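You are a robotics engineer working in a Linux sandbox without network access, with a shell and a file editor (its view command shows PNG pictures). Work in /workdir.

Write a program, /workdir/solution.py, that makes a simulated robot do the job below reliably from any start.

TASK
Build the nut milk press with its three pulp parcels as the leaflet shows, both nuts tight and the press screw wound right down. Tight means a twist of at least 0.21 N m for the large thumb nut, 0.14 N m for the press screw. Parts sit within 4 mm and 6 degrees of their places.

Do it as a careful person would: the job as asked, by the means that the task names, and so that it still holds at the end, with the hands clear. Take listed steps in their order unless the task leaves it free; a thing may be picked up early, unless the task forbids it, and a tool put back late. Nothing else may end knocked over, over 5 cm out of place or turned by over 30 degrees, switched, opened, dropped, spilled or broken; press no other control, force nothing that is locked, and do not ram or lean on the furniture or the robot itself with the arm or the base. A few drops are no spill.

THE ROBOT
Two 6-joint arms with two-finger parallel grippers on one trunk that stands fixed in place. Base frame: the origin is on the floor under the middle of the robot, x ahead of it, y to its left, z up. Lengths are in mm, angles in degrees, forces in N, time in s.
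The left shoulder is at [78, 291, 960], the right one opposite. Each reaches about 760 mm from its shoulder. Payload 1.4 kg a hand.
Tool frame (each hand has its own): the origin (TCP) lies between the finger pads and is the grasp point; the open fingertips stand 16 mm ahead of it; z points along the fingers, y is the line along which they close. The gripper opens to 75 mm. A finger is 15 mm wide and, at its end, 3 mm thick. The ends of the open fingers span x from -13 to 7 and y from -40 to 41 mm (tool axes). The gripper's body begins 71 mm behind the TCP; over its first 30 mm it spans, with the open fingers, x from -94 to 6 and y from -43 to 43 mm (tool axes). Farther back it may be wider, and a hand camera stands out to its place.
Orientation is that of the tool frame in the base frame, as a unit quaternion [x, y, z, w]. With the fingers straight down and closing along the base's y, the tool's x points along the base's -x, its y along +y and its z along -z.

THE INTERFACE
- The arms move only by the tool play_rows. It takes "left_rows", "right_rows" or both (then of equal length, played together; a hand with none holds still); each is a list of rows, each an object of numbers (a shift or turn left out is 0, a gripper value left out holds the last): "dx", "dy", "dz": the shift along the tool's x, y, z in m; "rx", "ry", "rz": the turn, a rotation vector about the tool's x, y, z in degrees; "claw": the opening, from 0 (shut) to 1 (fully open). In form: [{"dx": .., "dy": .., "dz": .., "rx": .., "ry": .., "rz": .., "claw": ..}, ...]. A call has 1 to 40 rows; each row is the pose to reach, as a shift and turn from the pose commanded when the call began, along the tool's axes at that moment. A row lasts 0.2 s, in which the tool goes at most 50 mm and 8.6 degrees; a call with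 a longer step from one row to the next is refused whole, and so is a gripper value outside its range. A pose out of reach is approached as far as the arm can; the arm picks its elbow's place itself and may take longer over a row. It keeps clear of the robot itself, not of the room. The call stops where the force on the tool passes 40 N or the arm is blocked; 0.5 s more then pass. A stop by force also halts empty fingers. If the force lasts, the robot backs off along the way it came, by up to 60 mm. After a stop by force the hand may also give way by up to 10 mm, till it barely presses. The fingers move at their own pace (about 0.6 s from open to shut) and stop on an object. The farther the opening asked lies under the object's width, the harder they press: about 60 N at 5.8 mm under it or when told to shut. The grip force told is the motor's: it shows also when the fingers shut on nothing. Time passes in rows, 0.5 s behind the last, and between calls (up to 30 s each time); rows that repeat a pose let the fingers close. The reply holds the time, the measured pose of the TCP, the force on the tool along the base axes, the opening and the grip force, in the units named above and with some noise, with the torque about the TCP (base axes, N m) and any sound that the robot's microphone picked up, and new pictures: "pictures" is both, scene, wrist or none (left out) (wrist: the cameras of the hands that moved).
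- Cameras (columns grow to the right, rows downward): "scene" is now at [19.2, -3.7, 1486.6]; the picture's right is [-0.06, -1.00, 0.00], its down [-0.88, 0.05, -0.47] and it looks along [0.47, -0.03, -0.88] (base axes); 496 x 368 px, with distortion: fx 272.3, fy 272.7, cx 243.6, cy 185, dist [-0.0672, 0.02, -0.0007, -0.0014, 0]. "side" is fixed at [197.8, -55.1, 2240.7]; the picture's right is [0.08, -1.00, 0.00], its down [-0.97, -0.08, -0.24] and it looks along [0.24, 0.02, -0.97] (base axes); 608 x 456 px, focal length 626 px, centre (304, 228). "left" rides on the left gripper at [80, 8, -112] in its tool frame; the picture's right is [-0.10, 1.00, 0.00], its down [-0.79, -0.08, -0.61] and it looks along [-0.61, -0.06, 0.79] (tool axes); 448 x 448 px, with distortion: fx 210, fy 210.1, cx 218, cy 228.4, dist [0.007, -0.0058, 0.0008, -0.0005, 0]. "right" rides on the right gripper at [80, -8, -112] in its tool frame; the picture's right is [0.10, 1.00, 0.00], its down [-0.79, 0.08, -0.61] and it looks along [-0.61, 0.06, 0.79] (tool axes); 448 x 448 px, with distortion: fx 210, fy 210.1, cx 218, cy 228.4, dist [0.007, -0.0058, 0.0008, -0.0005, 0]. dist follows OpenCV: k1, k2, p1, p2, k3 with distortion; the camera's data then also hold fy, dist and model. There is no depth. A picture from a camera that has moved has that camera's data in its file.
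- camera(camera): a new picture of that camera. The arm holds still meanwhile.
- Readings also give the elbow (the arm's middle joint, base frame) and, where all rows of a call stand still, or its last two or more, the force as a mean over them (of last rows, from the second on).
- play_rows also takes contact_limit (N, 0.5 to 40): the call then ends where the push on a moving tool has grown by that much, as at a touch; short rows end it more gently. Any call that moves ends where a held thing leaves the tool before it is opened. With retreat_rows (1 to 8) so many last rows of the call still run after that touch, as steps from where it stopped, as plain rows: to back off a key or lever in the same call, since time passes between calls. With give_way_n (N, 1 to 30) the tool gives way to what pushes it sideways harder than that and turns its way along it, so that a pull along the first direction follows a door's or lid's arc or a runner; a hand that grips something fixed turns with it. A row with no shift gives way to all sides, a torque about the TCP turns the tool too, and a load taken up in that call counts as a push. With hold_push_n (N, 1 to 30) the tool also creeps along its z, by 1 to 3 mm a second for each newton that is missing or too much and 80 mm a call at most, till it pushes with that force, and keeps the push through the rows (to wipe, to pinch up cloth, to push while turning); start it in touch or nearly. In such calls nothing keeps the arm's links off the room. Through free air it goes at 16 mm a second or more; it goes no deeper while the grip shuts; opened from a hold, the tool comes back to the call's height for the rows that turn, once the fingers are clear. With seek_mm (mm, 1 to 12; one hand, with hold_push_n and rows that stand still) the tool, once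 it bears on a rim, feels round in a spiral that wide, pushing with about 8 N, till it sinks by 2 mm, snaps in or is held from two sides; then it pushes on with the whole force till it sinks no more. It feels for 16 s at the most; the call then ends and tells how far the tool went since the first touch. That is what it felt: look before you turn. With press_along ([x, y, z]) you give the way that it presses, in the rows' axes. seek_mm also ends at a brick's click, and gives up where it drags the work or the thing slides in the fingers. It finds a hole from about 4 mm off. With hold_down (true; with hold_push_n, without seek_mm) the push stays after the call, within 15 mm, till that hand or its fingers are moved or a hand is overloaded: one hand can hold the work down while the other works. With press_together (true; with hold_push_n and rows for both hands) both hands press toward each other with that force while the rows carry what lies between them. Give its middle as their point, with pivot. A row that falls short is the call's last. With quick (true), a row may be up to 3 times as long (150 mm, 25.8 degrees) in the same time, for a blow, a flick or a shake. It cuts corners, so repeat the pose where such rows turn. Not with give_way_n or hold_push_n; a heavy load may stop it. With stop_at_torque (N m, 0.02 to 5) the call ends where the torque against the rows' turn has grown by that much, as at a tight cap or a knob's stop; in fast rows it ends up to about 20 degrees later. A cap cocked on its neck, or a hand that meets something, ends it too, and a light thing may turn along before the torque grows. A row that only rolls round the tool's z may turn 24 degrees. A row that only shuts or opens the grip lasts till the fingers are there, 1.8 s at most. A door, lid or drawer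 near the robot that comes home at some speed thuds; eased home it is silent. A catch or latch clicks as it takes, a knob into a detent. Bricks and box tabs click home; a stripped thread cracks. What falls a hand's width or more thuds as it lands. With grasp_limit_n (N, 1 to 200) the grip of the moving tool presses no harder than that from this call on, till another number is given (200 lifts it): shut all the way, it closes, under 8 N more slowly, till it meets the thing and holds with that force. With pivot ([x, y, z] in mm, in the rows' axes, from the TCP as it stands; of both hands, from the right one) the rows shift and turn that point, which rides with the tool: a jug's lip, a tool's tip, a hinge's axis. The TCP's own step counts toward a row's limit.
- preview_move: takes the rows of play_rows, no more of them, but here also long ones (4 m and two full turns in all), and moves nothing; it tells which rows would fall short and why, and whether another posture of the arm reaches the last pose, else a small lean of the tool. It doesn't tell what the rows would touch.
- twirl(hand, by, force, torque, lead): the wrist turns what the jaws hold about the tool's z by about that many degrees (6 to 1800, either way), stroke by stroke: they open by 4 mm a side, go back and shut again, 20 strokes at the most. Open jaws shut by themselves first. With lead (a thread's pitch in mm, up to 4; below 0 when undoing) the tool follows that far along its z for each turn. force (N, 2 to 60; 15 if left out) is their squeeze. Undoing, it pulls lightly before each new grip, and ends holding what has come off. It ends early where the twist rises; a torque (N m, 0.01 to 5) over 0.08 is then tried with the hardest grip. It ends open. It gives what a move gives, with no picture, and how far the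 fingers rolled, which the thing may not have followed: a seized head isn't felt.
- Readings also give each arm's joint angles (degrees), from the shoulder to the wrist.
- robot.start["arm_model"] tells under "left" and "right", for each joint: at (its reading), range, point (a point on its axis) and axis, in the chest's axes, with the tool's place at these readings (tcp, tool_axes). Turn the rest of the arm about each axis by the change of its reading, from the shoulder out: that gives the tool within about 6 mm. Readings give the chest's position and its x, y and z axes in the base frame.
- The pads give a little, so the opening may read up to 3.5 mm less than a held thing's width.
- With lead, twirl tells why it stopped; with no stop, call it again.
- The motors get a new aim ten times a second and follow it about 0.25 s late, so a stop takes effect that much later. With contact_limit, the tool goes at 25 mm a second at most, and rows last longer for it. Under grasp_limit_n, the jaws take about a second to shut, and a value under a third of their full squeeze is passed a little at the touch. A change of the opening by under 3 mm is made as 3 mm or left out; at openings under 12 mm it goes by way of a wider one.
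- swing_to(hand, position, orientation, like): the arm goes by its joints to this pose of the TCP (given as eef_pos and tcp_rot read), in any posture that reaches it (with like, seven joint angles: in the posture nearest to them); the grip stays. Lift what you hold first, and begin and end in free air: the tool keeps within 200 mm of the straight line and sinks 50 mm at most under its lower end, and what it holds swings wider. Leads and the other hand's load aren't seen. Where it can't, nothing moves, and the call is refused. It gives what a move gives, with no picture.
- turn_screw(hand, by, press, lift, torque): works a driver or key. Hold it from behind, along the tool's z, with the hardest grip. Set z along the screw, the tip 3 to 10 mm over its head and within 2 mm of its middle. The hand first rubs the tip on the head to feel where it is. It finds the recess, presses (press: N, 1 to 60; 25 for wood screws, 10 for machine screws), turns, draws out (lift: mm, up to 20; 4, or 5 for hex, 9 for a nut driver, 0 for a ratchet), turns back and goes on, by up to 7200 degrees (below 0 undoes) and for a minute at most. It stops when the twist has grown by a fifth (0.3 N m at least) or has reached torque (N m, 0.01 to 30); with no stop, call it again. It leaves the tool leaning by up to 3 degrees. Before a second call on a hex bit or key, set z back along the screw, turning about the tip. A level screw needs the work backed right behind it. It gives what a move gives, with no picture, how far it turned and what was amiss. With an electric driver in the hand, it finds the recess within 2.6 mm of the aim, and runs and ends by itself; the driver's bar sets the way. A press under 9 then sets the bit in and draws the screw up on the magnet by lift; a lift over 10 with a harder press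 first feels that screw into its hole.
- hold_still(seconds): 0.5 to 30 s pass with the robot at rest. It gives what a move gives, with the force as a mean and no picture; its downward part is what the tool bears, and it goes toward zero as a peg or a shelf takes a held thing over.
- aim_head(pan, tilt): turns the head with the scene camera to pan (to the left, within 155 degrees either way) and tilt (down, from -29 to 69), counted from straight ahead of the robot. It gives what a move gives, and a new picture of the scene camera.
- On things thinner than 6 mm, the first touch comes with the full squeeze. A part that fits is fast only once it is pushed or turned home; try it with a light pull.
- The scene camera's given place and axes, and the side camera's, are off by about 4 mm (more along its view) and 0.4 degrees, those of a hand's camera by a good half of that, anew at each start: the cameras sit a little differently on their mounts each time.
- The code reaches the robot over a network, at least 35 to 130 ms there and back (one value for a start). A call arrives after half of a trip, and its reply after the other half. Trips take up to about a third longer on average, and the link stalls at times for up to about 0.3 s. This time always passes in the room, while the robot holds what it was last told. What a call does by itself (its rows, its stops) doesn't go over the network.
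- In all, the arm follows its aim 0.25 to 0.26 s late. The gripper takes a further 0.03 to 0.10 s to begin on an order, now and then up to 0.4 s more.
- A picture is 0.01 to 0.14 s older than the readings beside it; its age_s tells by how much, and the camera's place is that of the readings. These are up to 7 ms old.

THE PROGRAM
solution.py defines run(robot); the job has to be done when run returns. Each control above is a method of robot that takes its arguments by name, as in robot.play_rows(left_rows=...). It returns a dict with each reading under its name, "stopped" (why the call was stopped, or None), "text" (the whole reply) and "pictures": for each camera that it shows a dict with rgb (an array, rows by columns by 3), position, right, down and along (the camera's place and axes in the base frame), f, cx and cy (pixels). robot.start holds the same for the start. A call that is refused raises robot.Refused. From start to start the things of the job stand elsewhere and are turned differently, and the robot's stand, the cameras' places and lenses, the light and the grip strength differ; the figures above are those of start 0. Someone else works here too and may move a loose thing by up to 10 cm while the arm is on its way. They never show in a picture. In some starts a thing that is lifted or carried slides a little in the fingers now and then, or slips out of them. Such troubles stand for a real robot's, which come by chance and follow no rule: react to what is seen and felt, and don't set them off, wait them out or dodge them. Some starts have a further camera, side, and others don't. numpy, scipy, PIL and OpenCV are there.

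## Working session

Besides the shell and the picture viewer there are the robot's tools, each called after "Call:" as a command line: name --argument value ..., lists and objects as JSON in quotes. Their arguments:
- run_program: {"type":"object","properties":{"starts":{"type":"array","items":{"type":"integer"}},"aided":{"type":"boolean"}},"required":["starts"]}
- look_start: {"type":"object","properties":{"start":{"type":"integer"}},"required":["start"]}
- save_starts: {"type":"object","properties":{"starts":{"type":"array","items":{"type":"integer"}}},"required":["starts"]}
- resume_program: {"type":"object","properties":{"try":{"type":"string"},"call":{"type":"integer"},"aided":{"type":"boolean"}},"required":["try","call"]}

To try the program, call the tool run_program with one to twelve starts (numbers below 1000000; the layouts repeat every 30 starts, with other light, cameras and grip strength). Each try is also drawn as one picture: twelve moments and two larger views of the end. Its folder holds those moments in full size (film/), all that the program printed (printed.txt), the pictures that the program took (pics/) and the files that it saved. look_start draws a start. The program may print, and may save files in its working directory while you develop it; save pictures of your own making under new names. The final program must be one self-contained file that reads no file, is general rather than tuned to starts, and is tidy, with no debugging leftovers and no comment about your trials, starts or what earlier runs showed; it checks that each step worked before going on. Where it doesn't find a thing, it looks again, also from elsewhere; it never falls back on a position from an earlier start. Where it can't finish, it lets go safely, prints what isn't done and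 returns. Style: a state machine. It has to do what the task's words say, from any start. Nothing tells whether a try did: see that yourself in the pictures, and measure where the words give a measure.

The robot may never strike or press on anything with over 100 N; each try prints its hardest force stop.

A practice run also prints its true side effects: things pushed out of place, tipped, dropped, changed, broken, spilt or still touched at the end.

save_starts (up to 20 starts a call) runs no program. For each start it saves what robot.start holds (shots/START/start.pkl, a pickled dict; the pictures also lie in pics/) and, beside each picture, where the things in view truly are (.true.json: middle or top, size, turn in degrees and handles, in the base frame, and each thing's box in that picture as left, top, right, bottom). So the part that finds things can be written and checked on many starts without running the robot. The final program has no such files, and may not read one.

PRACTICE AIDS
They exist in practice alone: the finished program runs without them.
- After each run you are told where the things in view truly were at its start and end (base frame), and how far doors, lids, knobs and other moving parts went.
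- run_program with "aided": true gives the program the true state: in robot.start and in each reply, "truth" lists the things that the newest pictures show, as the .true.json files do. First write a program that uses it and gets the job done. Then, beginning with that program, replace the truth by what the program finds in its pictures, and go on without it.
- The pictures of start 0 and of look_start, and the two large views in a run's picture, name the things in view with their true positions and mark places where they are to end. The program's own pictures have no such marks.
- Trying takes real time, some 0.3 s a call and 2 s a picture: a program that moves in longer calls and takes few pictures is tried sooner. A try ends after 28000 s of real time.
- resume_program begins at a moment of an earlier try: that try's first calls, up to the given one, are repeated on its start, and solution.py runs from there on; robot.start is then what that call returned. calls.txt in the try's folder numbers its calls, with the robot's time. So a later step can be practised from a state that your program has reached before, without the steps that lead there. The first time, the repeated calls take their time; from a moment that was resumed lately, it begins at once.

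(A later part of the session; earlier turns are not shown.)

Call:
run_program --starts '[162,163,164,165,166,167,168,169,170,171,172,173]' --aided true

```text
start 162: the program ran to its end; ended at 2593 s after 1610 calls; force stops 0; side effects: none; picture: runs/034_start162/film.png
truly, at the start (base frame, mm): press base middle [506.0, 189.0, 846.0], turned -89.0 degrees; catch cup middle [354.0, 149.0, 758.0], turned -87.0 degrees; brass sieve middle [264.0, 123.0, 752.0], turned 48.0 degrees; drip pan middle [579.0, -24.0, 748.0], turned -85.0 degrees; short drain rack middle [612.0, -191.0, 745.0], turned -124.0 degrees; pulp parcel middle [392.0, 21.0, 748.0], turned -6.0 degrees; long press rack middle [428.0, 456.0, 744.0], turned -87.0 degrees; pulp parcel middle [434.0, -72.0, 748.0], turned 2.0 degrees; long press rack middle [514.0, 465.0, 744.0], turned -91.0 degrees; pulp parcel middle [429.0, -165.0, 748.0], turned 0.0 degrees; pressing board middle [612.0, 461.0, 748.0], turned -100.0 degrees; red thrust block middle [285.0, 227.0, 748.0], turned 5.0 degrees; green cross bar middle [327.0, 490.0, 747.0], turned -98.0 degrees; steel collar middle [289.0, 27.0, 744.0], turned 1.0 degrees; steel collar middle [303.0, 326.0, 744.0], turned 14.0 degrees; large thumb nut middle [334.0, -87.0, 747.0], turned -82.0 degrees
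truly, at the end (base frame, mm): press base middle [354.0, 418.0, 846.0], turned -69.0 degrees; catch cup middle [295.0, 396.0, 772.0], turned -35.0 degrees; brass sieve middle [294.0, 395.0, 790.0], turned 115.0 degrees; drip pan middle [362.0, 421.0, 816.0], turned -69.0 degrees; short drain rack middle [378.0, 427.0, 817.0], turned -69.0 degrees; pulp parcel middle [381.0, 427.0, 830.0], turned 111.0 degrees; long press rack middle [380.0, 427.0, 866.0], turned -69.0 degrees; pulp parcel middle [381.0, 426.0, 854.0], turned 111.0 degrees; long press rack middle [380.0, 428.0, 842.0], turned 111.0 degrees; pulp parcel middle [380.0, 428.0, 878.0], turned -70.0 degrees; pressing board middle [379.0, 428.0, 894.0], turned -69.0 degrees; red thrust block middle [380.0, 428.0, 906.0], turned 26.0 degrees; green cross bar middle [380.0, 427.0, 925.0], turned -69.0 degrees; steel collar middle [345.0, 518.0, 936.0], turned 112.0 degrees; steel collar middle [414.0, 337.0, 936.0], turned 58.0 degrees; large thumb nut middle [345.0, 518.0, 947.0], turned 6.0 degrees
<99> Trouble: the rack has been moved
<125> Trouble: the fingers do not get down beside the rack
<152> Trouble: the fingers do not get down beside the rack
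<390> Step 1 done: cup
<428> Step 2 done: sieve
<488> Step 3 done: pan
<557> Step 4 done: short rack
<596> Step 5 done: parcel
<649> Step 6 done: rack
<690> Step 7 done: parcel
<762> Step 8 done: rack
<830> Step 9 done: parcel
<889> Step 10 done: board
<928> Step 11 done: block
<988> Step 12 done: bar
<1029> Step 13 done: collar
<1064> Step 14 done: collar
<1242> Step 15 done: nut
<1472> Step 16 done: nut
<1608> Step 17 done: screw
<1610> The press is built.
END 17

start 163: the program ran to its end; ended at 3132 s after 2105 calls; force stops 0; side effects: none; picture: runs/034_start163/film.png
truly, at the start (base frame, mm): press base middle [514.0, 135.0, 846.0], turned -89.0 degrees; catch cup middle [288.0, 321.0, 758.0], turned -157.0 degrees; brass sieve middle [273.0, 22.0, 752.0], turned -101.0 degrees; drip pan middle [588.0, -72.0, 748.0], turned -90.0 degrees; short drain rack middle [682.0, -253.0, 745.0], turned -92.0 degrees; pulp parcel middle [447.0, -32.0, 748.0], turned -1.0 degrees; long press rack middle [436.0, 420.0, 744.0], turned -98.0 degrees; pulp parcel middle [442.0, -143.0, 748.0], turned -6.0 degrees; long press rack middle [530.0, 434.0, 744.0], turned 89.0 degrees; pulp parcel middle [470.0, -276.0, 748.0], turned -116.0 degrees; pressing board middle [659.0, 362.0, 748.0], turned 91.0 degrees; red thrust block middle [330.0, 115.0, 748.0], turned 14.0 degrees; green cross bar middle [352.0, 539.0, 747.0], turned -94.0 degrees; steel collar middle [352.0, -62.0, 744.0], turned 106.0 degrees; steel collar middle [314.0, -175.0, 744.0], turned -111.0 degrees; large thumb nut middle [342.0, -8.0, 747.0], turned 97.0 degrees
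truly, at the end (base frame, mm): press base middle [394.0, 353.0, 846.0], turned -81.0 degrees; catch cup middle [332.0, 343.0, 772.0], turned -148.0 degrees; brass sieve middle [332.0, 343.0, 790.0], turned -46.0 degrees; drip pan middle [402.0, 354.0, 816.0], turned -81.0 degrees; short drain rack middle [420.0, 357.0, 817.0], turned -81.0 degrees; pulp parcel middle [423.0, 355.0, 830.0], turned 98.0 degrees; long press rack middle [422.0, 357.0, 866.0], turned 99.0 degrees; pulp parcel middle [422.0, 358.0, 854.0], turned 98.0 degrees; long press rack middle [422.0, 358.0, 842.0], turned -81.0 degrees; pulp parcel middle [422.0, 357.0, 878.0], turned -82.0 degrees; pressing board middle [421.0, 357.0, 894.0], turned -81.0 degrees; red thrust block middle [421.0, 357.0, 906.0], turned 53.0 degrees; green cross bar middle [422.0, 357.0, 925.0], turned -81.0 degrees; steel collar middle [406.0, 453.0, 936.0], turned -82.0 degrees; steel collar middle [436.0, 262.0, 936.0], turned -57.0 degrees; large thumb nut middle [407.0, 453.0, 947.0], turned -132.0 degrees
<272> Step 1 done: cup
<309> Step 2 done: sieve
<375> Step 3 done: pan
<457> Step 4 done: short rack
<515> Step 5 done: parcel
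<558> Step 6 done: rack
<625> Step 7 done: parcel
<674> Step 8 done: rack
<739> Step 9 done: parcel
<905> Step 10 done: board
<939> Step 11 done: block
<977> Step 12 done: bar
<1013> Step 13 done: collar
<1081> Step 14 done: collar
<1269> Step 15 done: nut
<1504> Step 16 done: nut
<2103> Step 17 done: screw
<2105> The press is built.
END 17

start 164: the program ran to its end; ended at 2661 s after 1727 calls; force stops 0; side effects: none; picture: runs/034_start164/film.png
truly, at the start (base frame, mm): press base middle [595.0, 144.0, 846.0], turned 92.0 degrees; catch cup middle [278.0, 33.0, 758.0], turned -177.0 degrees; brass sieve middle [332.0, -285.0, 752.0], turned 87.0 degrees; drip pan middle [589.0, -89.0, 748.0], turned -100.0 degrees; short drain rack middle [696.0, -265.0, 745.0], turned 61.0 degrees; pulp parcel middle [431.0, -33.0, 748.0], turned -13.0 degrees; long press rack middle [426.0, 432.0, 744.0], turned -89.0 degrees; pulp parcel middle [425.0, -127.0, 748.0], turned 0.0 degrees; long press rack middle [514.0, 409.0, 744.0], turned -92.0 degrees; pulp parcel middle [441.0, -200.0, 748.0], turned 2.0 degrees; pressing board middle [625.0, 415.0, 748.0], turned -108.0 degrees; red thrust block middle [344.0, 90.0, 748.0], turned 0.0 degrees; green cross bar middle [334.0, 398.0, 747.0], turned -80.0 degrees; steel collar middle [425.0, 38.0, 744.0], turned -156.0 degrees; steel collar middle [413.0, 106.0, 744.0], turned -4.0 degrees; large thumb nut middle [299.0, -31.0, 747.0], turned 102.0 degrees
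truly, at the end (base frame, mm): press base middle [434.0, 371.0, 846.0], turned 101.0 degrees; catch cup middle [494.0, 382.0, 772.0], turned -108.0 degrees; brass sieve middle [493.0, 382.0, 790.0], turned -97.0 degrees; drip pan middle [424.0, 368.0, 816.0], turned 101.0 degrees; short drain rack middle [407.0, 366.0, 817.0], turned 101.0 degrees; pulp parcel middle [408.0, 365.0, 830.0], turned 101.0 degrees; long press rack middle [407.0, 366.0, 866.0], turned -79.0 degrees; pulp parcel middle [408.0, 364.0, 854.0], turned -79.0 degrees; long press rack middle [408.0, 367.0, 842.0], turned -79.0 degrees; pulp parcel middle [407.0, 366.0, 878.0], turned -79.0 degrees; pressing board middle [407.0, 366.0, 894.0], turned -79.0 degrees; red thrust block middle [406.0, 366.0, 906.0], turned 41.0 degrees; green cross bar middle [407.0, 366.0, 925.0], turned -79.0 degrees; steel collar middle [389.0, 461.0, 936.0], turned -55.0 degrees; steel collar middle [425.0, 271.0, 936.0], turned 65.0 degrees; large thumb nut middle [426.0, 271.0, 947.0], turned -136.0 degrees
<335> Trouble: the cup does not go in
<429> Step 1 done: cup
<493> Step 2 done: sieve
<556> Step 3 done: pan
<628> Step 4 done: short rack
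<688> Step 5 done: parcel
<742> Step 6 done: rack
<805> Step 7 done: parcel
<880> Step 8 done: rack
<941> Step 9 done: parcel
<988> Step 10 done: board
<1023> Step 11 done: block
<1069> Step 12 done: bar
<1103> Step 13 done: collar
<1140> Step 14 done: collar
<1315> Step 15 done: nut
<1520> Trouble: the nut does not sit
<1557> Step 16 done: nut
<1725> Step 17 done: screw
<1727> The press is built.
END 17

start 165: the program ran to its end; ended at 2873 s after 1810 calls; force stops 0; side effects: none; picture: runs/034_start165/film.png
truly, at the start (base frame, mm): press base middle [672.0, 96.0, 846.0], turned -93.0 degrees; catch cup middle [487.0, 31.0, 758.0], turned 125.0 degrees; brass sieve middle [363.0, 307.0, 752.0], turned -47.0 degrees; drip pan middle [687.0, -110.0, 748.0], turned 0.0 degrees; short drain rack middle [753.0, -274.0, 745.0], turned -24.0 degrees; pulp parcel middle [476.0, -65.0, 748.0], turned 4.0 degrees; long press rack middle [526.0, 352.0, 744.0], turned -93.0 degrees; pulp parcel middle [534.0, -154.0, 748.0], turned 0.0 degrees; long press rack middle [615.0, 383.0, 744.0], turned -90.0 degrees; pulp parcel middle [575.0, -272.0, 748.0], turned 135.0 degrees; pressing board middle [705.0, 371.0, 748.0], turned -96.0 degrees; red thrust block middle [371.0, 151.0, 748.0], turned -22.0 degrees; green cross bar middle [453.0, 402.0, 747.0], turned -88.0 degrees; steel collar middle [401.0, -337.0, 744.0], turned -82.0 degrees; steel collar middle [388.0, -89.0, 744.0], turned -116.0 degrees; large thumb nut middle [409.0, -196.0, 747.0], turned -105.0 degrees
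truly, at the end (base frame, mm): press base middle [393.0, 312.0, 845.0], turned -89.0 degrees; catch cup middle [331.0, 311.0, 770.0], turned 48.0 degrees; brass sieve middle [330.0, 311.0, 788.0], turned -45.0 degrees; drip pan middle [401.0, 312.0, 816.0], turned -89.0 degrees; short drain rack middle [418.0, 313.0, 816.0], turned 91.0 degrees; pulp parcel middle [419.0, 312.0, 829.0], turned -89.0 degrees; long press rack middle [419.0, 312.0, 841.0], turned -89.0 degrees; pulp parcel middle [419.0, 312.0, 853.0], turned -89.0 degrees; long press rack middle [419.0, 313.0, 865.0], turned -89.0 degrees; pulp parcel middle [419.0, 312.0, 877.0], turned 91.0 degrees; pressing board middle [418.0, 313.0, 893.0], turned -89.0 degrees; red thrust block middle [417.0, 312.0, 905.0], turned 55.0 degrees; green cross bar middle [419.0, 313.0, 924.0], turned -89.0 degrees; steel collar middle [420.0, 215.0, 935.0], turned -52.0 degrees; steel collar middle [417.0, 409.0, 935.0], turned -159.0 degrees; large thumb nut middle [417.0, 410.0, 947.0], turned -8.0 degrees
<394> Step 1 done: cup
<434> Step 2 done: sieve
<528> Step 3 done: pan
<605> Step 4 done: short rack
<670> Step 5 done: parcel
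<726> Step 6 done: rack
<737> Trouble: the right arm was stopped: stopped in row 6 (right hand): the held thing left the tool; the commanded pose is now the measured one
<813> Step 7 done: parcel
<881> Step 8 done: rack
<918> Trouble: the left arm was stopped: stopped in row 6 (left hand): the held thing left the tool; the commanded pose is now the measured one
<962> Step 9 done: parcel
<1037> Step 10 done: board
<1068> Step 11 done: block
<1132> Step 12 done: bar
<1167> Step 13 done: collar
<1228> Step 14 done: collar
<1440> Step 15 done: nut
<1648> Step 16 done: nut
<1808> Step 17 done: screw
<1810> The press is built.
END 17

start 166: the program ran to its end; ended at 2557 s after 1583 calls; force stops 0; side effects: none; picture: runs/034_start166/film.png
truly, at the start (base frame, mm): press base middle [502.0, 147.0, 846.0], turned -81.0 degrees; catch cup middle [225.0, 426.0, 758.0], turned 33.0 degrees; brass sieve middle [239.0, 100.0, 752.0], turned 106.0 degrees; drip pan middle [540.0, -84.0, 748.0], turned 5.0 degrees; short drain rack middle [664.0, -196.0, 745.0], turned 86.0 degrees; pulp parcel middle [314.0, -22.0, 748.0], turned 26.0 degrees; long press rack middle [382.0, 410.0, 744.0], turned -92.0 degrees; pulp parcel middle [391.0, -167.0, 748.0], turned 0.0 degrees; long press rack middle [487.0, 445.0, 744.0], turned 102.0 degrees; pulp parcel middle [332.0, -296.0, 748.0], turned -10.0 degrees; pressing board middle [599.0, 514.0, 748.0], turned -98.0 degrees; red thrust block middle [233.0, 221.0, 748.0], turned -31.0 degrees; green cross bar middle [298.0, 429.0, 747.0], turned -90.0 degrees; steel collar middle [335.0, 99.0, 744.0], turned -69.0 degrees; steel collar middle [234.0, -208.0, 744.0], turned -158.0 degrees; large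 thumb nut middle [261.0, -108.0, 747.0], turned -108.0 degrees
truly, at the end (base frame, mm): press base middle [336.0, 378.0, 846.0], turned -67.0 degrees; catch cup middle [278.0, 354.0, 772.0], turned -4.0 degrees; brass sieve middle [277.0, 354.0, 790.0], turned 159.0 degrees; drip pan middle [344.0, 381.0, 816.0], turned -67.0 degrees; short drain rack middle [361.0, 388.0, 817.0], turned -67.0 degrees; pulp parcel middle [363.0, 388.0, 830.0], turned 112.0 degrees; long press rack middle [362.0, 389.0, 866.0], turned 113.0 degrees; pulp parcel middle [363.0, 389.0, 854.0], turned 112.0 degrees; long press rack middle [363.0, 388.0, 842.0], turned -67.0 degrees; pulp parcel middle [361.0, 390.0, 878.0], turned 113.0 degrees; pressing board middle [361.0, 389.0, 894.0], turned 112.0 degrees; red thrust block middle [360.0, 388.0, 906.0], turned 36.0 degrees; green cross bar middle [361.0, 388.0, 925.0], turned -67.0 degrees; steel collar middle [325.0, 478.0, 936.0], turned -2.0 degrees; steel collar middle [399.0, 299.0, 936.0], turned -106.0 degrees; large thumb nut middle [325.0, 478.0, 947.0], turned 81.0 degrees
<283> Step 1 done: cup
<325> Step 2 done: sieve
<387> Step 3 done: pan
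<437> Trouble: the left arm was stopped: stopped in row 6 (left hand): the held thing left the tool; the commanded pose is now the measured one
<488> Step 4 done: short rack
<525> Step 5 done: parcel
<574> Step 6 done: rack
<635> Step 7 done: parcel
<679> Step 8 done: rack
<715> Trouble: the left arm was stopped: stopped in row 6 (left hand): the held thing left the tool; the commanded pose is now the measured one
<764> Step 9 done: parcel
<842> Step 10 done: board
<879> Step 11 done: block
<889> Trouble: the left arm was stopped: stopped in row 6 (left hand): the held thing left the tool; the commanded pose is now the measured one
<945> Step 12 done: bar
<981> Step 13 done: collar
<1017> Step 14 done: collar
<1196> Step 15 done: nut
<1406> Step 16 done: nut
<1581> Step 17 done: screw
<1583> The press is built.
END 17

start 167: the program ran to its end; ended at 2639 s after 1549 calls; force stops 0; side effects: none; picture: runs/034_start167/film.png
truly, at the start (base frame, mm): press base middle [503.0, 166.0, 846.0], turned -8.0 degrees; catch cup middle [299.0, 112.0, 758.0], turned -175.0 degrees; brass sieve middle [223.0, 166.0, 752.0], turned 85.0 degrees; drip pan middle [546.0, -59.0, 748.0], turned 67.0 degrees; short drain rack middle [548.0, -261.0, 745.0], turned 106.0 degrees; pulp parcel middle [342.0, -46.0, 748.0], turned -5.0 degrees; long press rack middle [370.0, 418.0, 744.0], turned -91.0 degrees; pulp parcel middle [400.0, -154.0, 748.0], turned 106.0 degrees; long press rack middle [476.0, 480.0, 744.0], turned -93.0 degrees; pulp parcel middle [379.0, -283.0, 748.0], turned -98.0 degrees; pressing board middle [589.0, 472.0, 748.0], turned 97.0 degrees; red thrust block middle [248.0, 260.0, 748.0], turned 82.0 degrees; green cross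 bar middle [289.0, 469.0, 747.0], turned -94.0 degrees; steel collar middle [291.0, 23.0, 744.0], turned 70.0 degrees; steel collar middle [288.0, -250.0, 744.0], turned 120.0 degrees; large thumb nut middle [319.0, -149.0, 747.0], turned -122.0 degrees
truly, at the end (base frame, mm): press base middle [360.0, 67.0, 846.0], turned 49.0 degrees; catch cup middle [405.0, 27.0, 772.0], turned 69.0 degrees; brass sieve middle [405.0, 28.0, 790.0], turned 90.0 degrees; drip pan middle [352.0, 72.0, 816.0], turned 50.0 degrees; short drain rack middle [338.0, 86.0, 817.0], turned -130.0 degrees; pulp parcel middle [339.0, 84.0, 830.0], turned 49.0 degrees; long press rack middle [339.0, 85.0, 866.0], turned -131.0 degrees; pulp parcel middle [338.0, 84.0, 854.0], turned -130.0 degrees; long press rack middle [339.0, 85.0, 842.0], turned -131.0 degrees; pulp parcel middle [339.0, 85.0, 878.0], turned -131.0 degrees; pressing board middle [339.0, 86.0, 894.0], turned -131.0 degrees; red thrust block middle [338.0, 86.0, 906.0], turned 56.0 degrees; green cross bar middle [338.0, 85.0, 925.0], turned -131.0 degrees; steel collar middle [275.0, 12.0, 936.0], turned 73.0 degrees; steel collar middle [401.0, 158.0, 936.0], turned 100.0 degrees; large thumb nut middle [275.0, 11.0, 947.0], turned 57.0 degrees
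<209> Trouble: the cup has been moved
<260> Step 1 done: cup
<303> Step 2 done: sieve
<342> Step 3 done: pan
<377> Trouble: the left arm was stopped: out of reach
<385> Trouble: the left arm was stopped: out of reach
<393> Trouble: the left arm was stopped: out of reach
<401> Trouble: the left arm was stopped: out of reach
<409> Trouble: the left arm was stopped: out of reach
<417> Trouble: the left arm was stopped: out of reach
<425> Trouble: the left arm was stopped: out of reach
<463> Step 4 done: short rack
<497> Step 5 done: parcel
<539> Step 6 done: rack
<572> Step 7 done: parcel
<614> Step 8 done: rack
<644> Trouble: the left arm was stopped: out of reach
<652> Trouble: the left arm was stopped: out of reach
<660> Trouble: the left arm was stopped: out of reach
<668> Trouble: the left arm was stopped: out of reach
<676> Trouble: the left arm was stopped: out of reach
<737> Step 9 done: parcel
<797> Step 10 done: board
<832> Step 11 done: block
<874> Step 12 done: bar
<910> Step 13 done: collar
<929> Trouble: the right arm was stopped: out of reach
<983> Step 14 done: collar
<1163> Step 15 done: nut
<1181> Trouble: the right arm does not reach along a line
<1189> Trouble: the right arm does not reach along a line
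<1390> Step 16 done: nut
<1547> Step 17 done: screw
<1549> The press is built.
END 17

start 168: the program ran to its end; ended at 2707 s after 1660 calls; force stops 1, the hardest at 40 N; side effects: none; picture: runs/034_start168/film.png
truly, at the start (base frame, mm): press base middle [565.0, 147.0, 846.0], turned -86.0 degrees; catch cup middle [366.0, 103.0, 758.0], turned 86.0 degrees; brass sieve middle [473.0, -307.0, 752.0], turned 40.0 degrees; drip pan middle [613.0, -64.0, 748.0], turned -89.0 degrees; short drain rack middle [592.0, -242.0, 745.0], turned 119.0 degrees; pulp parcel middle [421.0, -30.0, 748.0], turned 1.0 degrees; long press rack middle [415.0, 463.0, 744.0], turned -95.0 degrees; pulp parcel middle [426.0, -112.0, 748.0], turned 5.0 degrees; long press rack middle [540.0, 460.0, 744.0], turned -71.0 degrees; pulp parcel middle [425.0, -220.0, 748.0], turned 0.0 degrees; pressing board middle [763.0, 492.0, 748.0], turned -96.0 degrees; red thrust block middle [265.0, 168.0, 748.0], turned -175.0 degrees; green cross bar middle [307.0, 451.0, 747.0], turned -81.0 degrees; steel collar middle [288.0, -213.0, 744.0], turned 31.0 degrees; steel collar middle [274.0, 43.0, 744.0], turned 179.0 degrees; large thumb nut middle [314.0, -122.0, 747.0], turned -91.0 degrees
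truly, at the end (base frame, mm): press base middle [363.0, 449.0, 846.0], turned -54.0 degrees; catch cup middle [312.0, 412.0, 772.0], turned 152.0 degrees; brass sieve middle [312.0, 411.0, 790.0], turned 166.0 degrees; drip pan middle [370.0, 454.0, 816.0], turned -53.0 degrees; short drain rack middle [384.0, 465.0, 817.0], turned -53.0 degrees; pulp parcel middle [387.0, 466.0, 830.0], turned 126.0 degrees; long press rack middle [386.0, 466.0, 866.0], turned 127.0 degrees; pulp parcel middle [386.0, 466.0, 854.0], turned -54.0 degrees; long press rack middle [386.0, 466.0, 842.0], turned -54.0 degrees; pulp parcel middle [385.0, 466.0, 878.0], turned -54.0 degrees; pressing board middle [384.0, 465.0, 894.0], turned -53.0 degrees; red thrust block middle [385.0, 465.0, 906.0], turned -123.0 degrees; green cross bar middle [385.0, 464.0, 925.0], turned 126.0 degrees; steel collar middle [442.0, 387.0, 936.0], turned 98.0 degrees; steel collar middle [327.0, 542.0, 936.0], turned -101.0 degrees; large thumb nut middle [328.0, 543.0, 947.0], turned 167.0 degrees
<55> Trouble: the fingers do not get down beside the rack
<278> Step 1 done: cup
<348> Step 2 done: sieve
<393> Trouble: the left arm was stopped: stopped in row 5 (left hand): the held thing left the tool; the commanded pose is now the measured one
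<449> Step 3 done: pan
<513> Step 4 done: short rack
<551> Step 5 done: parcel
<603> Step 6 done: rack
<667> Step 7 done: parcel
<740> Step 8 done: rack
<798> Step 9 done: parcel
<837> Trouble: no way for the left arm
<919> Trouble: the left arm was stopped: stopped in row 2 (left hand): the force on the tool passed its limit at 40 N (the readings are from after the stop); the commanded pose is now the measured one
<984> Step 10 done: board
<1017> Step 11 done: block
<1054> Step 12 done: bar
<1092> Step 13 done: collar
<1128> Step 14 done: collar
<1303> Step 15 done: nut
<1523> Step 16 done: nut
<1658> Step 17 done: screw
<1660> The press is built.
END 17

start 169: the program ran to its end; ended at 2637 s after 1687 calls; force stops 0; side effects: none; picture: runs/034_start169/film.png
truly, at the start (base frame, mm): press base middle [555.0, 152.0, 846.0], turned -94.0 degrees; catch cup middle [342.0, 253.0, 758.0], turned 101.0 degrees; brass sieve middle [337.0, -2.0, 752.0], turned 7.0 degrees; drip pan middle [608.0, -67.0, 748.0], turned -91.0 degrees; short drain rack middle [777.0, -214.0, 745.0], turned 85.0 degrees; pulp parcel middle [444.0, -25.0, 748.0], turned -6.0 degrees; long press rack middle [412.0, 419.0, 744.0], turned -86.0 degrees; pulp parcel middle [442.0, -119.0, 748.0], turned 0.0 degrees; long press rack middle [527.0, 415.0, 744.0], turned -83.0 degrees; pulp parcel middle [534.0, -193.0, 748.0], turned 7.0 degrees; pressing board middle [706.0, 466.0, 748.0], turned -23.0 degrees; red thrust block middle [350.0, -97.0, 748.0], turned -83.0 degrees; green cross bar middle [342.0, 431.0, 747.0], turned -91.0 degrees; steel collar middle [649.0, -293.0, 744.0], turned 39.0 degrees; steel collar middle [481.0, -299.0, 744.0],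 turned 146.0 degrees; large thumb nut middle [404.0, -239.0, 747.0], turned -133.0 degrees
truly, at the end (base frame, mm): press base middle [349.0, 352.0, 846.0], turned -84.0 degrees; catch cup middle [286.0, 345.0, 772.0], turned 121.0 degrees; brass sieve middle [285.0, 345.0, 790.0], turned 57.0 degrees; drip pan middle [357.0, 353.0, 816.0], turned -83.0 degrees; short drain rack middle [375.0, 355.0, 817.0], turned 96.0 degrees; pulp parcel middle [377.0, 356.0, 854.0], turned 96.0 degrees; long press rack middle [377.0, 356.0, 866.0], turned -84.0 degrees; pulp parcel middle [376.0, 354.0, 878.0], turned 96.0 degrees; long press rack middle [377.0, 356.0, 842.0], turned -84.0 degrees; pulp parcel middle [377.0, 355.0, 830.0], turned 96.0 degrees; pressing board middle [376.0, 356.0, 894.0], turned 96.0 degrees; red thrust block middle [376.0, 356.0, 906.0], turned 72.0 degrees; green cross bar middle [375.0, 354.0, 925.0], turned 96.0 degrees; steel collar middle [386.0, 259.0, 936.0], turned 119.0 degrees; steel collar middle [365.0, 452.0, 936.0], turned -146.0 degrees; large thumb nut middle [386.0, 259.0, 947.0], turned -2.0 degrees
<256> Trouble: the left arm was stopped: out of reach
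<271> Trouble: the base is not where it was
<279> Trouble: the base is not where it was
<325> Step 1 done: cup
<365> Step 2 done: sieve
<435> Step 3 done: pan
<562> Step 4 done: short rack
<619> Step 5 done: parcel
<669> Step 6 done: rack
<706> Step 7 done: parcel
<752> Step 8 done: rack
<815> Step 9 done: parcel
<884> Step 10 done: board
<921> Step 11 done: block
<991> Step 12 done: bar
<1058> Step 13 done: collar
<1120> Step 14 done: collar
<1335> Step 15 done: nut
<1549> Step 16 done: nut
<1685> Step 17 done: screw
<1687> The press is built.
END 17

start 170: the program ran to its end; ended at 2510 s after 1598 calls; force stops 0; side effects: none; picture: runs/034_start170/film.png
truly, at the start (base frame, mm): press base middle [523.0, 92.0, 846.0], turned -88.0 degrees; catch cup middle [205.0, 295.0, 758.0], turned 30.0 degrees; brass sieve middle [267.0, -102.0, 752.0], turned 178.0 degrees; drip pan middle [552.0, -124.0, 748.0], turned 6.0 degrees; short drain rack middle [708.0, -280.0, 745.0], turned -116.0 degrees; pulp parcel middle [392.0, -79.0, 748.0], turned -5.0 degrees; long press rack middle [383.0, 346.0, 744.0], turned -92.0 degrees; pulp parcel middle [404.0, -200.0, 748.0], turned -15.0 degrees; long press rack middle [474.0, 370.0, 744.0], turned -93.0 degrees; pulp parcel middle [433.0, -359.0, 748.0], turned 17.0 degrees; pressing board middle [639.0, 434.0, 748.0], turned 3.0 degrees; red thrust block middle [386.0, 142.0, 748.0], turned -87.0 degrees; green cross bar middle [297.0, 432.0, 747.0], turned -92.0 degrees; steel collar middle [455.0, -269.0, 744.0], turned 72.0 degrees; steel collar middle [249.0, -180.0, 744.0], turned -175.0 degrees; large thumb nut middle [391.0, -283.0, 747.0], turned -69.0 degrees
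truly, at the end (base frame, mm): press base middle [351.0, 292.0, 846.0], turned -101.0 degrees; catch cup middle [290.0, 303.0, 772.0], turned 21.0 degrees; brass sieve middle [289.0, 303.0, 790.0], turned -118.0 degrees; drip pan middle [359.0, 289.0, 816.0], turned -101.0 degrees; short drain rack middle [376.0, 287.0, 817.0], turned -101.0 degrees; pulp parcel middle [378.0, 287.0, 830.0], turned 79.0 degrees; long press rack middle [379.0, 288.0, 866.0], turned 79.0 degrees; pulp parcel middle [379.0, 287.0, 854.0], turned -101.0 degrees; long press rack middle [379.0, 287.0, 842.0], turned -101.0 degrees; pulp parcel middle [378.0, 287.0, 878.0], turned -101.0 degrees; pressing board middle [378.0, 287.0, 894.0], turned 79.0 degrees; red thrust block middle [377.0, 287.0, 906.0], turned -52.0 degrees; green cross bar middle [378.0, 286.0, 925.0], turned -101.0 degrees; steel collar middle [360.0, 192.0, 936.0], turned 143.0 degrees; steel collar middle [396.0, 382.0, 936.0], turned -82.0 degrees; large thumb nut middle [360.0, 191.0, 947.0], turned 82.0 degrees
<275> Step 1 done: cup
<317> Step 2 done: sieve
<352> Trouble: the left arm does not reach along a line
<403> Step 3 done: pan
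<485> Step 4 done: short rack
<549> Step 5 done: parcel
<598> Step 6 done: rack
<661> Step 7 done: parcel
<711> Step 8 done: rack
<770> Step 9 done: parcel
<843> Step 10 done: board
<874> Step 11 done: block
<911> Step 12 done: bar
<953> Step 13 done: collar
<1019> Step 14 done: collar
<1232> Step 15 done: nut
<1435> Step 16 done: nut
<1596> Step 17 done: screw
<1598> The press is built.
END 17

start 171: the program ran to its end; ended at 3041 s after 1948 calls; force stops 0; side effects: none; picture: runs/034_start171/film.png
truly, at the start (base frame, mm): press base middle [586.0, 115.0, 846.0], turned 177.0 degrees; catch cup middle [416.0, 66.0, 758.0], turned -88.0 degrees; brass sieve middle [360.0, -23.0, 752.0], turned -104.0 degrees; drip pan middle [647.0, -121.0, 748.0], turned -82.0 degrees; short drain rack middle [679.0, -307.0, 745.0], turned 133.0 degrees; pulp parcel middle [488.0, -39.0, 748.0], turned -6.0 degrees; long press rack middle [460.0, 381.0, 744.0], turned -90.0 degrees; pulp parcel middle [488.0, -138.0, 748.0], turned -4.0 degrees; long press rack middle [548.0, 388.0, 744.0], turned -88.0 degrees; pulp parcel middle [489.0, -325.0, 748.0], turned -142.0 degrees; pressing board middle [691.0, 364.0, 748.0], turned -108.0 degrees; red thrust block middle [330.0, 58.0, 748.0], turned 161.0 degrees; green cross bar middle [375.0, 383.0, 747.0], turned -81.0 degrees; steel collar middle [424.0, 212.0, 744.0], turned -150.0 degrees; steel collar middle [396.0, -231.0, 744.0], turned -28.0 degrees; large thumb nut middle [367.0, -166.0, 747.0], turned -103.0 degrees
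truly, at the end (base frame, mm): press base middle [427.0, 383.0, 846.0], turned 111.0 degrees; catch cup middle [484.0, 406.0, 772.0], turned -36.0 degrees; brass sieve middle [484.0, 405.0, 790.0], turned -37.0 degrees; drip pan middle [418.0, 379.0, 816.0], turned 112.0 degrees; short drain rack middle [400.0, 372.0, 817.0], turned -68.0 degrees; pulp parcel middle [401.0, 373.0, 830.0], turned -68.0 degrees; long press rack middle [402.0, 373.0, 866.0], turned 112.0 degrees; pulp parcel middle [402.0, 373.0, 854.0], turned -68.0 degrees; long press rack middle [402.0, 373.0, 842.0], turned -68.0 degrees; pulp parcel middle [402.0, 374.0, 878.0], turned 111.0 degrees; pressing board middle [401.0, 372.0, 894.0], turned 112.0 degrees; red thrust block middle [401.0, 372.0, 906.0], turned -148.0 degrees; green cross bar middle [401.0, 372.0, 925.0], turned -69.0 degrees; steel collar middle [437.0, 282.0, 936.0], turned 172.0 degrees; steel collar middle [366.0, 462.0, 936.0], turned 69.0 degrees; large thumb nut middle [437.0, 282.0, 947.0], turned 19.0 degrees
<407> Step 1 done: cup
<444> Step 2 done: sieve
<587> Trouble: the pan does not go in
<608> Trouble: the pan has been moved
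<681> Step 3 done: pan
<746> Step 4 done: short rack
<784> Step 5 done: parcel
<835> Step 6 done: rack
<898> Step 7 done: parcel
<972> Step 8 done: rack
<1034> Step 9 done: parcel
<1112> Step 10 done: board
<1148> Step 11 done: block
<1213> Step 12 done: bar
<1251> Step 13 done: collar
<1312> Step 14 done: collar
<1537> Step 15 done: nut
<1747> Step 16 done: nut
<1946> Step 17 done: screw
<1948> The press is built.
END 17

start 172: the program ran to its end; ended at 2827 s after 1743 calls; force stops 0; side effects: none; picture: runs/034_start172/film.png
truly, at the start (base frame, mm): press base middle [624.0, 75.0, 846.0], turned 0.0 degrees; catch cup middle [435.0, 32.0, 758.0], turned 23.0 degrees; brass sieve middle [351.0, -25.0, 752.0], turned -88.0 degrees; drip pan middle [676.0, -112.0, 748.0], turned -93.0 degrees; short drain rack middle [717.0, -299.0, 745.0], turned -96.0 degrees; pulp parcel middle [465.0, -80.0, 748.0], turned 10.0 degrees; long press rack middle [486.0, 359.0, 744.0], turned -88.0 degrees; pulp parcel middle [501.0, -164.0, 748.0], turned 7.0 degrees; long press rack middle [564.0, 365.0, 744.0], turned -91.0 degrees; pulp parcel middle [487.0, -256.0, 748.0], turned -12.0 degrees; pressing board middle [676.0, 369.0, 748.0], turned 78.0 degrees; red thrust block middle [342.0, -136.0, 748.0], turned -74.0 degrees; green cross bar middle [404.0, 366.0, 747.0], turned 90.0 degrees; steel collar middle [347.0, -313.0, 744.0], turned 74.0 degrees; steel collar middle [362.0, -240.0, 744.0], turned -117.0 degrees; large thumb nut middle [379.0, -190.0, 747.0], turned -96.0 degrees
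truly, at the end (base frame, mm): press base middle [362.0, 349.0, 846.0], turned -86.0 degrees; catch cup middle [300.0, 345.0, 772.0], turned -3.0 degrees; brass sieve middle [299.0, 345.0, 790.0], turned -40.0 degrees; drip pan middle [371.0, 349.0, 816.0], turned -86.0 degrees; short drain rack middle [390.0, 352.0, 817.0], turned -86.0 degrees; pulp parcel middle [390.0, 349.0, 830.0], turned -87.0 degrees; long press rack middle [390.0, 352.0, 866.0], turned 94.0 degrees; pulp parcel middle [390.0, 351.0, 854.0], turned -87.0 degrees; long press rack middle [390.0, 352.0, 842.0], turned 94.0 degrees; pulp parcel middle [390.0, 351.0, 878.0], turned -86.0 degrees; pressing board middle [389.0, 352.0, 894.0], turned 94.0 degrees; red thrust block middle [388.0, 351.0, 906.0], turned -9.0 degrees; green cross bar middle [389.0, 351.0, 925.0], turned 94.0 degrees; steel collar middle [396.0, 255.0, 936.0], turned 147.0 degrees; steel collar middle [382.0, 447.0, 936.0], turned -68.0 degrees; large thumb nut middle [383.0, 448.0, 947.0], turned 57.0 degrees
<57> Trouble: the left arm was stopped: stopped in row 6 (left hand): the held thing left the tool; the commanded pose is now the measured one
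<337> Step 1 done: cup
<376> Step 2 done: sieve
<381> Trouble: the pan has been moved
<464> Step 3 done: pan
<554> Step 4 done: short rack
<617> Step 5 done: parcel
<672> Step 6 done: rack
<734> Step 7 done: parcel
<796> Step 8 done: rack
<856> Step 9 done: parcel
<934> Step 10 done: board
<965> Step 11 done: block
<1032> Step 12 done: bar
<1098> Step 13 done: collar
<1159> Step 14 done: collar
<1173> Trouble: the right arm was stopped: stopped in row 5 (right hand): the held thing left the tool; the commanded pose is now the measured one
<1393> Step 15 done: nut
<1601> Step 16 done: nut
<1741> Step 17 done: screw
<1743> The press is built.
END 17

start 173: the program ran to its end; ended at 2467 s after 1605 calls; force stops 0; side effects: none; picture: runs/034_start173/film.png
truly, at the start (base frame, mm): press base middle [573.0, 112.0, 846.0], turned -92.0 degrees; catch cup middle [374.0, 75.0, 758.0], turned -147.0 degrees; brass sieve middle [331.0, -208.0, 752.0], turned -78.0 degrees; drip pan middle [644.0, -124.0, 748.0], turned -98.0 degrees; short drain rack middle [641.0, -304.0, 745.0], turned -178.0 degrees; pulp parcel middle [461.0, -81.0, 748.0], turned -4.0 degrees; long press rack middle [477.0, 379.0, 744.0], turned -84.0 degrees; pulp parcel middle [498.0, -154.0, 748.0], turned 2.0 degrees; long press rack middle [601.0, 391.0, 744.0], turned -90.0 degrees; pulp parcel middle [491.0, -250.0, 748.0], turned 2.0 degrees; pressing board middle [756.0, 405.0, 748.0], turned 51.0 degrees; red thrust block middle [400.0, -4.0, 748.0], turned 143.0 degrees; green cross bar middle [363.0, 337.0, 747.0], turned 112.0 degrees; steel collar middle [398.0, -213.0, 744.0], turned -178.0 degrees; steel collar middle [333.0, -274.0, 744.0], turned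 93.0 degrees; large thumb nut middle [367.0, -136.0, 747.0], turned -143.0 degrees
truly, at the end (base frame, mm): press base middle [399.0, 339.0, 846.0], turned -88.0 degrees; catch cup middle [336.0, 336.0, 772.0], turned -115.0 degrees; brass sieve middle [335.0, 336.0, 790.0], turned -60.0 degrees; drip pan middle [407.0, 340.0, 816.0], turned -88.0 degrees; short drain rack middle [424.0, 339.0, 817.0], turned -88.0 degrees; pulp parcel middle [427.0, 340.0, 830.0], turned 93.0 degrees; long press rack middle [427.0, 341.0, 842.0], turned -88.0 degrees; pulp parcel middle [428.0, 339.0, 854.0], turned -88.0 degrees; long press rack middle [427.0, 340.0, 866.0], turned -88.0 degrees; pulp parcel middle [427.0, 340.0, 878.0], turned -88.0 degrees; pressing board middle [426.0, 340.0, 894.0], turned 92.0 degrees; red thrust block middle [425.0, 340.0, 906.0], turned -165.0 degrees; green cross bar middle [426.0, 340.0, 925.0], turned -88.0 degrees; steel collar middle [422.0, 437.0, 936.0], turned -87.0 degrees; steel collar middle [430.0, 244.0, 936.0], turned 171.0 degrees; large thumb nut middle [422.0, 437.0, 947.0], turned -118.0 degrees
<255> Step 1 done: cup
<319> Step 2 done: sieve
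<383> Step 3 done: pan
<444> Step 4 done: short rack
<504> Step 5 done: parcel
<553> Step 6 done: rack
<623> Step 7 done: parcel
<679> Step 8 done: rack
<741> Step 9 done: parcel
<833> Step 10 done: board
<870> Step 11 done: block
<911> Step 12 done: bar
<976> Step 13 done: collar
<1050> Step 14 done: collar
<1255> Step 15 done: nut
<1465> Step 16 done: nut
<1603> Step 17 done: screw
<1605> The press is built.
END 17
```

```bash
cd /workdir; echo ==163; awk '/fetch step 16/{f=1} f' runs/034_start163/trace.txt | grep -v "~\|trim\|held" | grep "^\[\|lies\|seen\|bites\|Trouble" | cut -c1-110 | awk '{printf "%s ", $0} /lies|seen|bites/{print ""}' | cut -c1-150 | head -60
```

```text
==163
[110] fetch step 16 call 1504 t 2269 real 3168 [111] fit step 16 call 1516 t 2286 real 3184    seen 0.82 [ 0.4  0.8 -7.5  1.6  0.9 -0. ] proud -6.74 
[112] wind step 16 call 1537 t 2311 real 3216    lies 0.82 0.74 [-0.1  0.9 11.2] 
[113] wind step 16 call 1549 t 2324 real 3231    lies 0.85 0.78 [ 0.1  0.4 11.4] 
[114] wind step 16 call 1560 t 2336 real 3246    lies 0.83 0.76 [ 0.1  0.7 11.2] 
[115] wind step 16 call 1574 t 2351 real 3263    lies 0.83 0.77 [ 0.2  0.7 11.4] 
[116] wind step 16 call 1588 t 2367 real 3282    lies 0.83 0.77 [ 0.4  0.4 11.6] 
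[117] unwind step 16 call 1602 t 2382 real 3301    lies 0.79 0.72 [-0.4  0.4 12. ] 
[118] wind step 16 call 1616 t 2407 real 3334    lies 0.80 0.71 [ 0.4  0.5 11.9] 
[119] wind step 16 call 1627 t 2426 real 3369    lies 0.82 0.76 [ 0.3  0.5 10.1] 
[120] wind step 16 call 1639 t 2444 real 3390    lies 0.83 0.74 [ 0.5  0.3 10.5] 
[121] wind step 16 call 1653 t 2460 real 3408    lies 0.79 0.69 [ 0.8  0.  10.7] 
[122] wind step 16 call 1667 t 2474 real 3423    lies 0.81 0.73 [ 0.4  0.3 10.2] 
[123] wind step 16 call 1681 t 2490 real 3440    lies 0.76 0.69 [ 0.3  0.4 10. ] 
[124] unwind step 16 call 1692 t 2502 real 3454    lies 0.79 0.67 [-0.6  0.4 11.3] 
[125] wind step 16 call 1703 t 2523 real 3479    lies 0.81 0.72 [ 0.2  1.  11.3] 
[126] wind step 16 call 1717 t 2538 real 3495    lies 0.82 0.71 [ 0.6  0.5 11.6] 
[127] wind step 16 call 1731 t 2553 real 3512    lies 0.80 0.71 [ 0.5  0.7 11.4] 
[128] wind step 16 call 1745 t 2568 real 3531    lies 0.82 0.73 [ 0.3  0.6 11.3] 
[129] wind step 16 call 1758 t 2582 real 3547    lies 0.83 0.77 [ 0.   0.8 10.8] 
[130] unwind step 16 call 1769 t 2594 real 3562    lies 0.84 0.79 [ 0.1  0.7 12.1] 
[131] wind step 16 call 1783 t 2618 real 3596    lies 0.83 0.77 [-0.2  1.1 10.9] 
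[132] wind step 16 call 1794 t 2639 real 3633    lies 0.83 0.76 [-0.2  0.6  9.8] 
[133] wind step 16 call 1808 t 2659 real 3653    lies 0.80 0.71 [ 0.3  0.7 10.1] 
[134] wind step 16 call 1822 t 2674 real 3672    lies 0.82 0.75 [ 0.2  0.7 10. ] 
[135] wind step 16 call 1836 t 2690 real 3692    lies 0.82 0.75 [ 0.1  0.4 10. ] 
[136] wind step 16 call 1848 t 2703 real 3709    lies 0.80 0.74 [ 0.3  0.4 10.2] 
[137] unwind step 16 call 1861 t 2717 real 3725    lies 0.81 0.73 [-0.6  0.7 11.5] 
[138] wind step 16 call 1871 t 2737 real 3754    lies 0.81 0.73 [ 0.4  0.4 11.8] 
[139] wind step 16 call 1882 t 2758 real 3791    lies 0.81 0.75 [ 0.6  0.4 10.4] 
[140] wind step 16 call 1894 t 2784 real 3830    lies 0.82 0.75 [0.2 0.4 8.7] 
[141] wind step 16 call 1907 t 2803 real 3849    lies 0.80 0.68 [ 0.7 -0.   9.2] 
[142] wind step 16 call 1918 t 2824 real 3881    lies 0.80 0.70 [0.7 0.3 7.6] 
[143] wind step 16 call 1929 t 2851 real 3913    lies 0.80 0.70 [ 0.8 -0.2  6.2] 
[144] wind step 16 call 1943 t 2871 real 3932    lies 0.78 0.70 [ 0.5 -0.   5.8] 
[145] wind step 16 call 1953 t 2889 real 3957    lies 0.79 0.71 [0.7 0.3 4.2] 
[146] wind step 16 call 1965 t 2908 real 3973    lies 0.81 0.70 [0.5 0.7 3.7] 
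[147] wind step 16 call 1975 t 2926 real 3998    lies 0.76 0.69 [0.6 0.9 2.7] 
[148] tighten step 16 call 1987 t 2942 real 4013    lies 0.84 0.81 [0.1 0.8 2.9] 
[149] tighten step 16 call 2023 t 2997 real 4105    lies 0.84 0.80 [-0.1  0.5  2. ] 
[150] tighten step 16 call 2056 t 3053 real 4203    lies 0.79 0.73 [0.3 0.6 0.8] 
[151] tighten step 16 call 2088 t 3107 real 4295    lies 0.81 0.78 [-0.2  0.7 -0.7] 
[152] check step 16 call 2101 t 3126 real 4318    lies 0.84 0.82 [ 0.1  0.6 -0.3] 
[153] advance step 16 call 2103 t 3127 real 4320 [154] finish step 17 call 2103 t 3127 real 4320 
```

```bash
cd /workdir; echo ==167; awk '/fetch step 3/{f=1} /advance step 3/{f=0} f' runs/034_start167/trace.txt | grep -v "trim\|held" | cut -c1-260 | head -48
```

```text
==167
[27] fetch step 3 call 342 t 515 real 633
   fetch short rack best 31.82 plan None
   shift short rack right 50.94 tilt 0 0 0 [ 551.6 -257.8] 106.09 [ 256. -112.] 60.00
   confirm short rack 0.86 False 0.00
   at grasp [-0.4  0.7 -0.8 -0.2  0.2 -0. ]
   closed 55.00 49.60
   lifted 0.84 [ 0.7  0.   0.8 -0.3  0.2 -0.1] z 33.49
   put [-1.9  1.2  0.3  0.1  0.5  0.2]
[28] fetch step 3 call 372 t 561 real 685
   fetch short rack best 31.82 plan 34.15
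   take tilt 8 0 0 [ 254.1 -113.7] -119.65
     ~ 376 {'left hand out of reach, approached as far as the arm can': "row 34 (row 34: the arm would meet the robot's body; short by 13.0 mm and 0.0 degrees)"}
Trouble: the left arm was stopped: out of reach
[29] recover step 3 call 377 t 578 real 698
[30] search step 3 call 382 t 589 real 712
   missing []
[31] fetch step 3 call 382 t 589 real 712
   fetch short rack best 31.82 plan 45.11
   take tilt -8 -22 0 [ 254.1 -113.7] -119.65
     ~ 384 {'left hand out of reach, approached as far as the arm can': "row 33 (row 33: the arm would meet the robot's body; short by 4.0 mm and 0.0 degrees)"}
Trouble: the left arm was stopped: out of reach
[32] recover step 3 call 385 t 602 real 722
[33] search step 3 call 390 t 614 real 734
   missing []
[34] fetch step 3 call 390 t 614 real 734
   fetch short rack best 31.82 plan 46.15
   take tilt 8 0 0 [ 254.1 -113.7] -119.65
     ~ 392 {'left hand out of reach, approached as far as the arm can': "row 34 (row 34: the arm would meet the robot's body; short by 13.0 mm and 0.0 degrees)"}
Trouble: the left arm was stopped: out of reach
[35] recover step 3 call 393 t 626 real 744
[36] search step 3 call 398 t 638 real 756
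   missing []
[37] fetch step 3 call 398 t 638 real 756
   fetch short rack best 31.82 plan 57.11
   take tilt -8 -22 0 [ 254.1 -113.7] -119.65
     ~ 400 {'left hand out of reach, approached as far as the arm can': "row 34 (row 34: the arm would meet the robot's body; short by 22.0 mm and 1.0 degrees)"}
Trouble: the left arm was stopped: out of reach
[38] recover step 3 call 401 t 650 real 765
[39] search step 3 call 406 t 662 real 777
   missing []
[40] fetch step 3 call 406 t 662 real 777
   fetch short rack best 31.82 plan 58.15
   take tilt 8 0 0 [ 254.1 -113.7] -119.65
     ~ 408 {'left hand out of reach, approached as far as the arm can': "row 34 (row 34: the arm would meet the robot's body; short by 13.0 mm and 0.0 degrees)"}
Trouble: the left arm was stopped: out of reach
[41] recover step 3 call 409 t 674 real 786
[42] search step 3 call 414 t 686 real 799
   missing []
```

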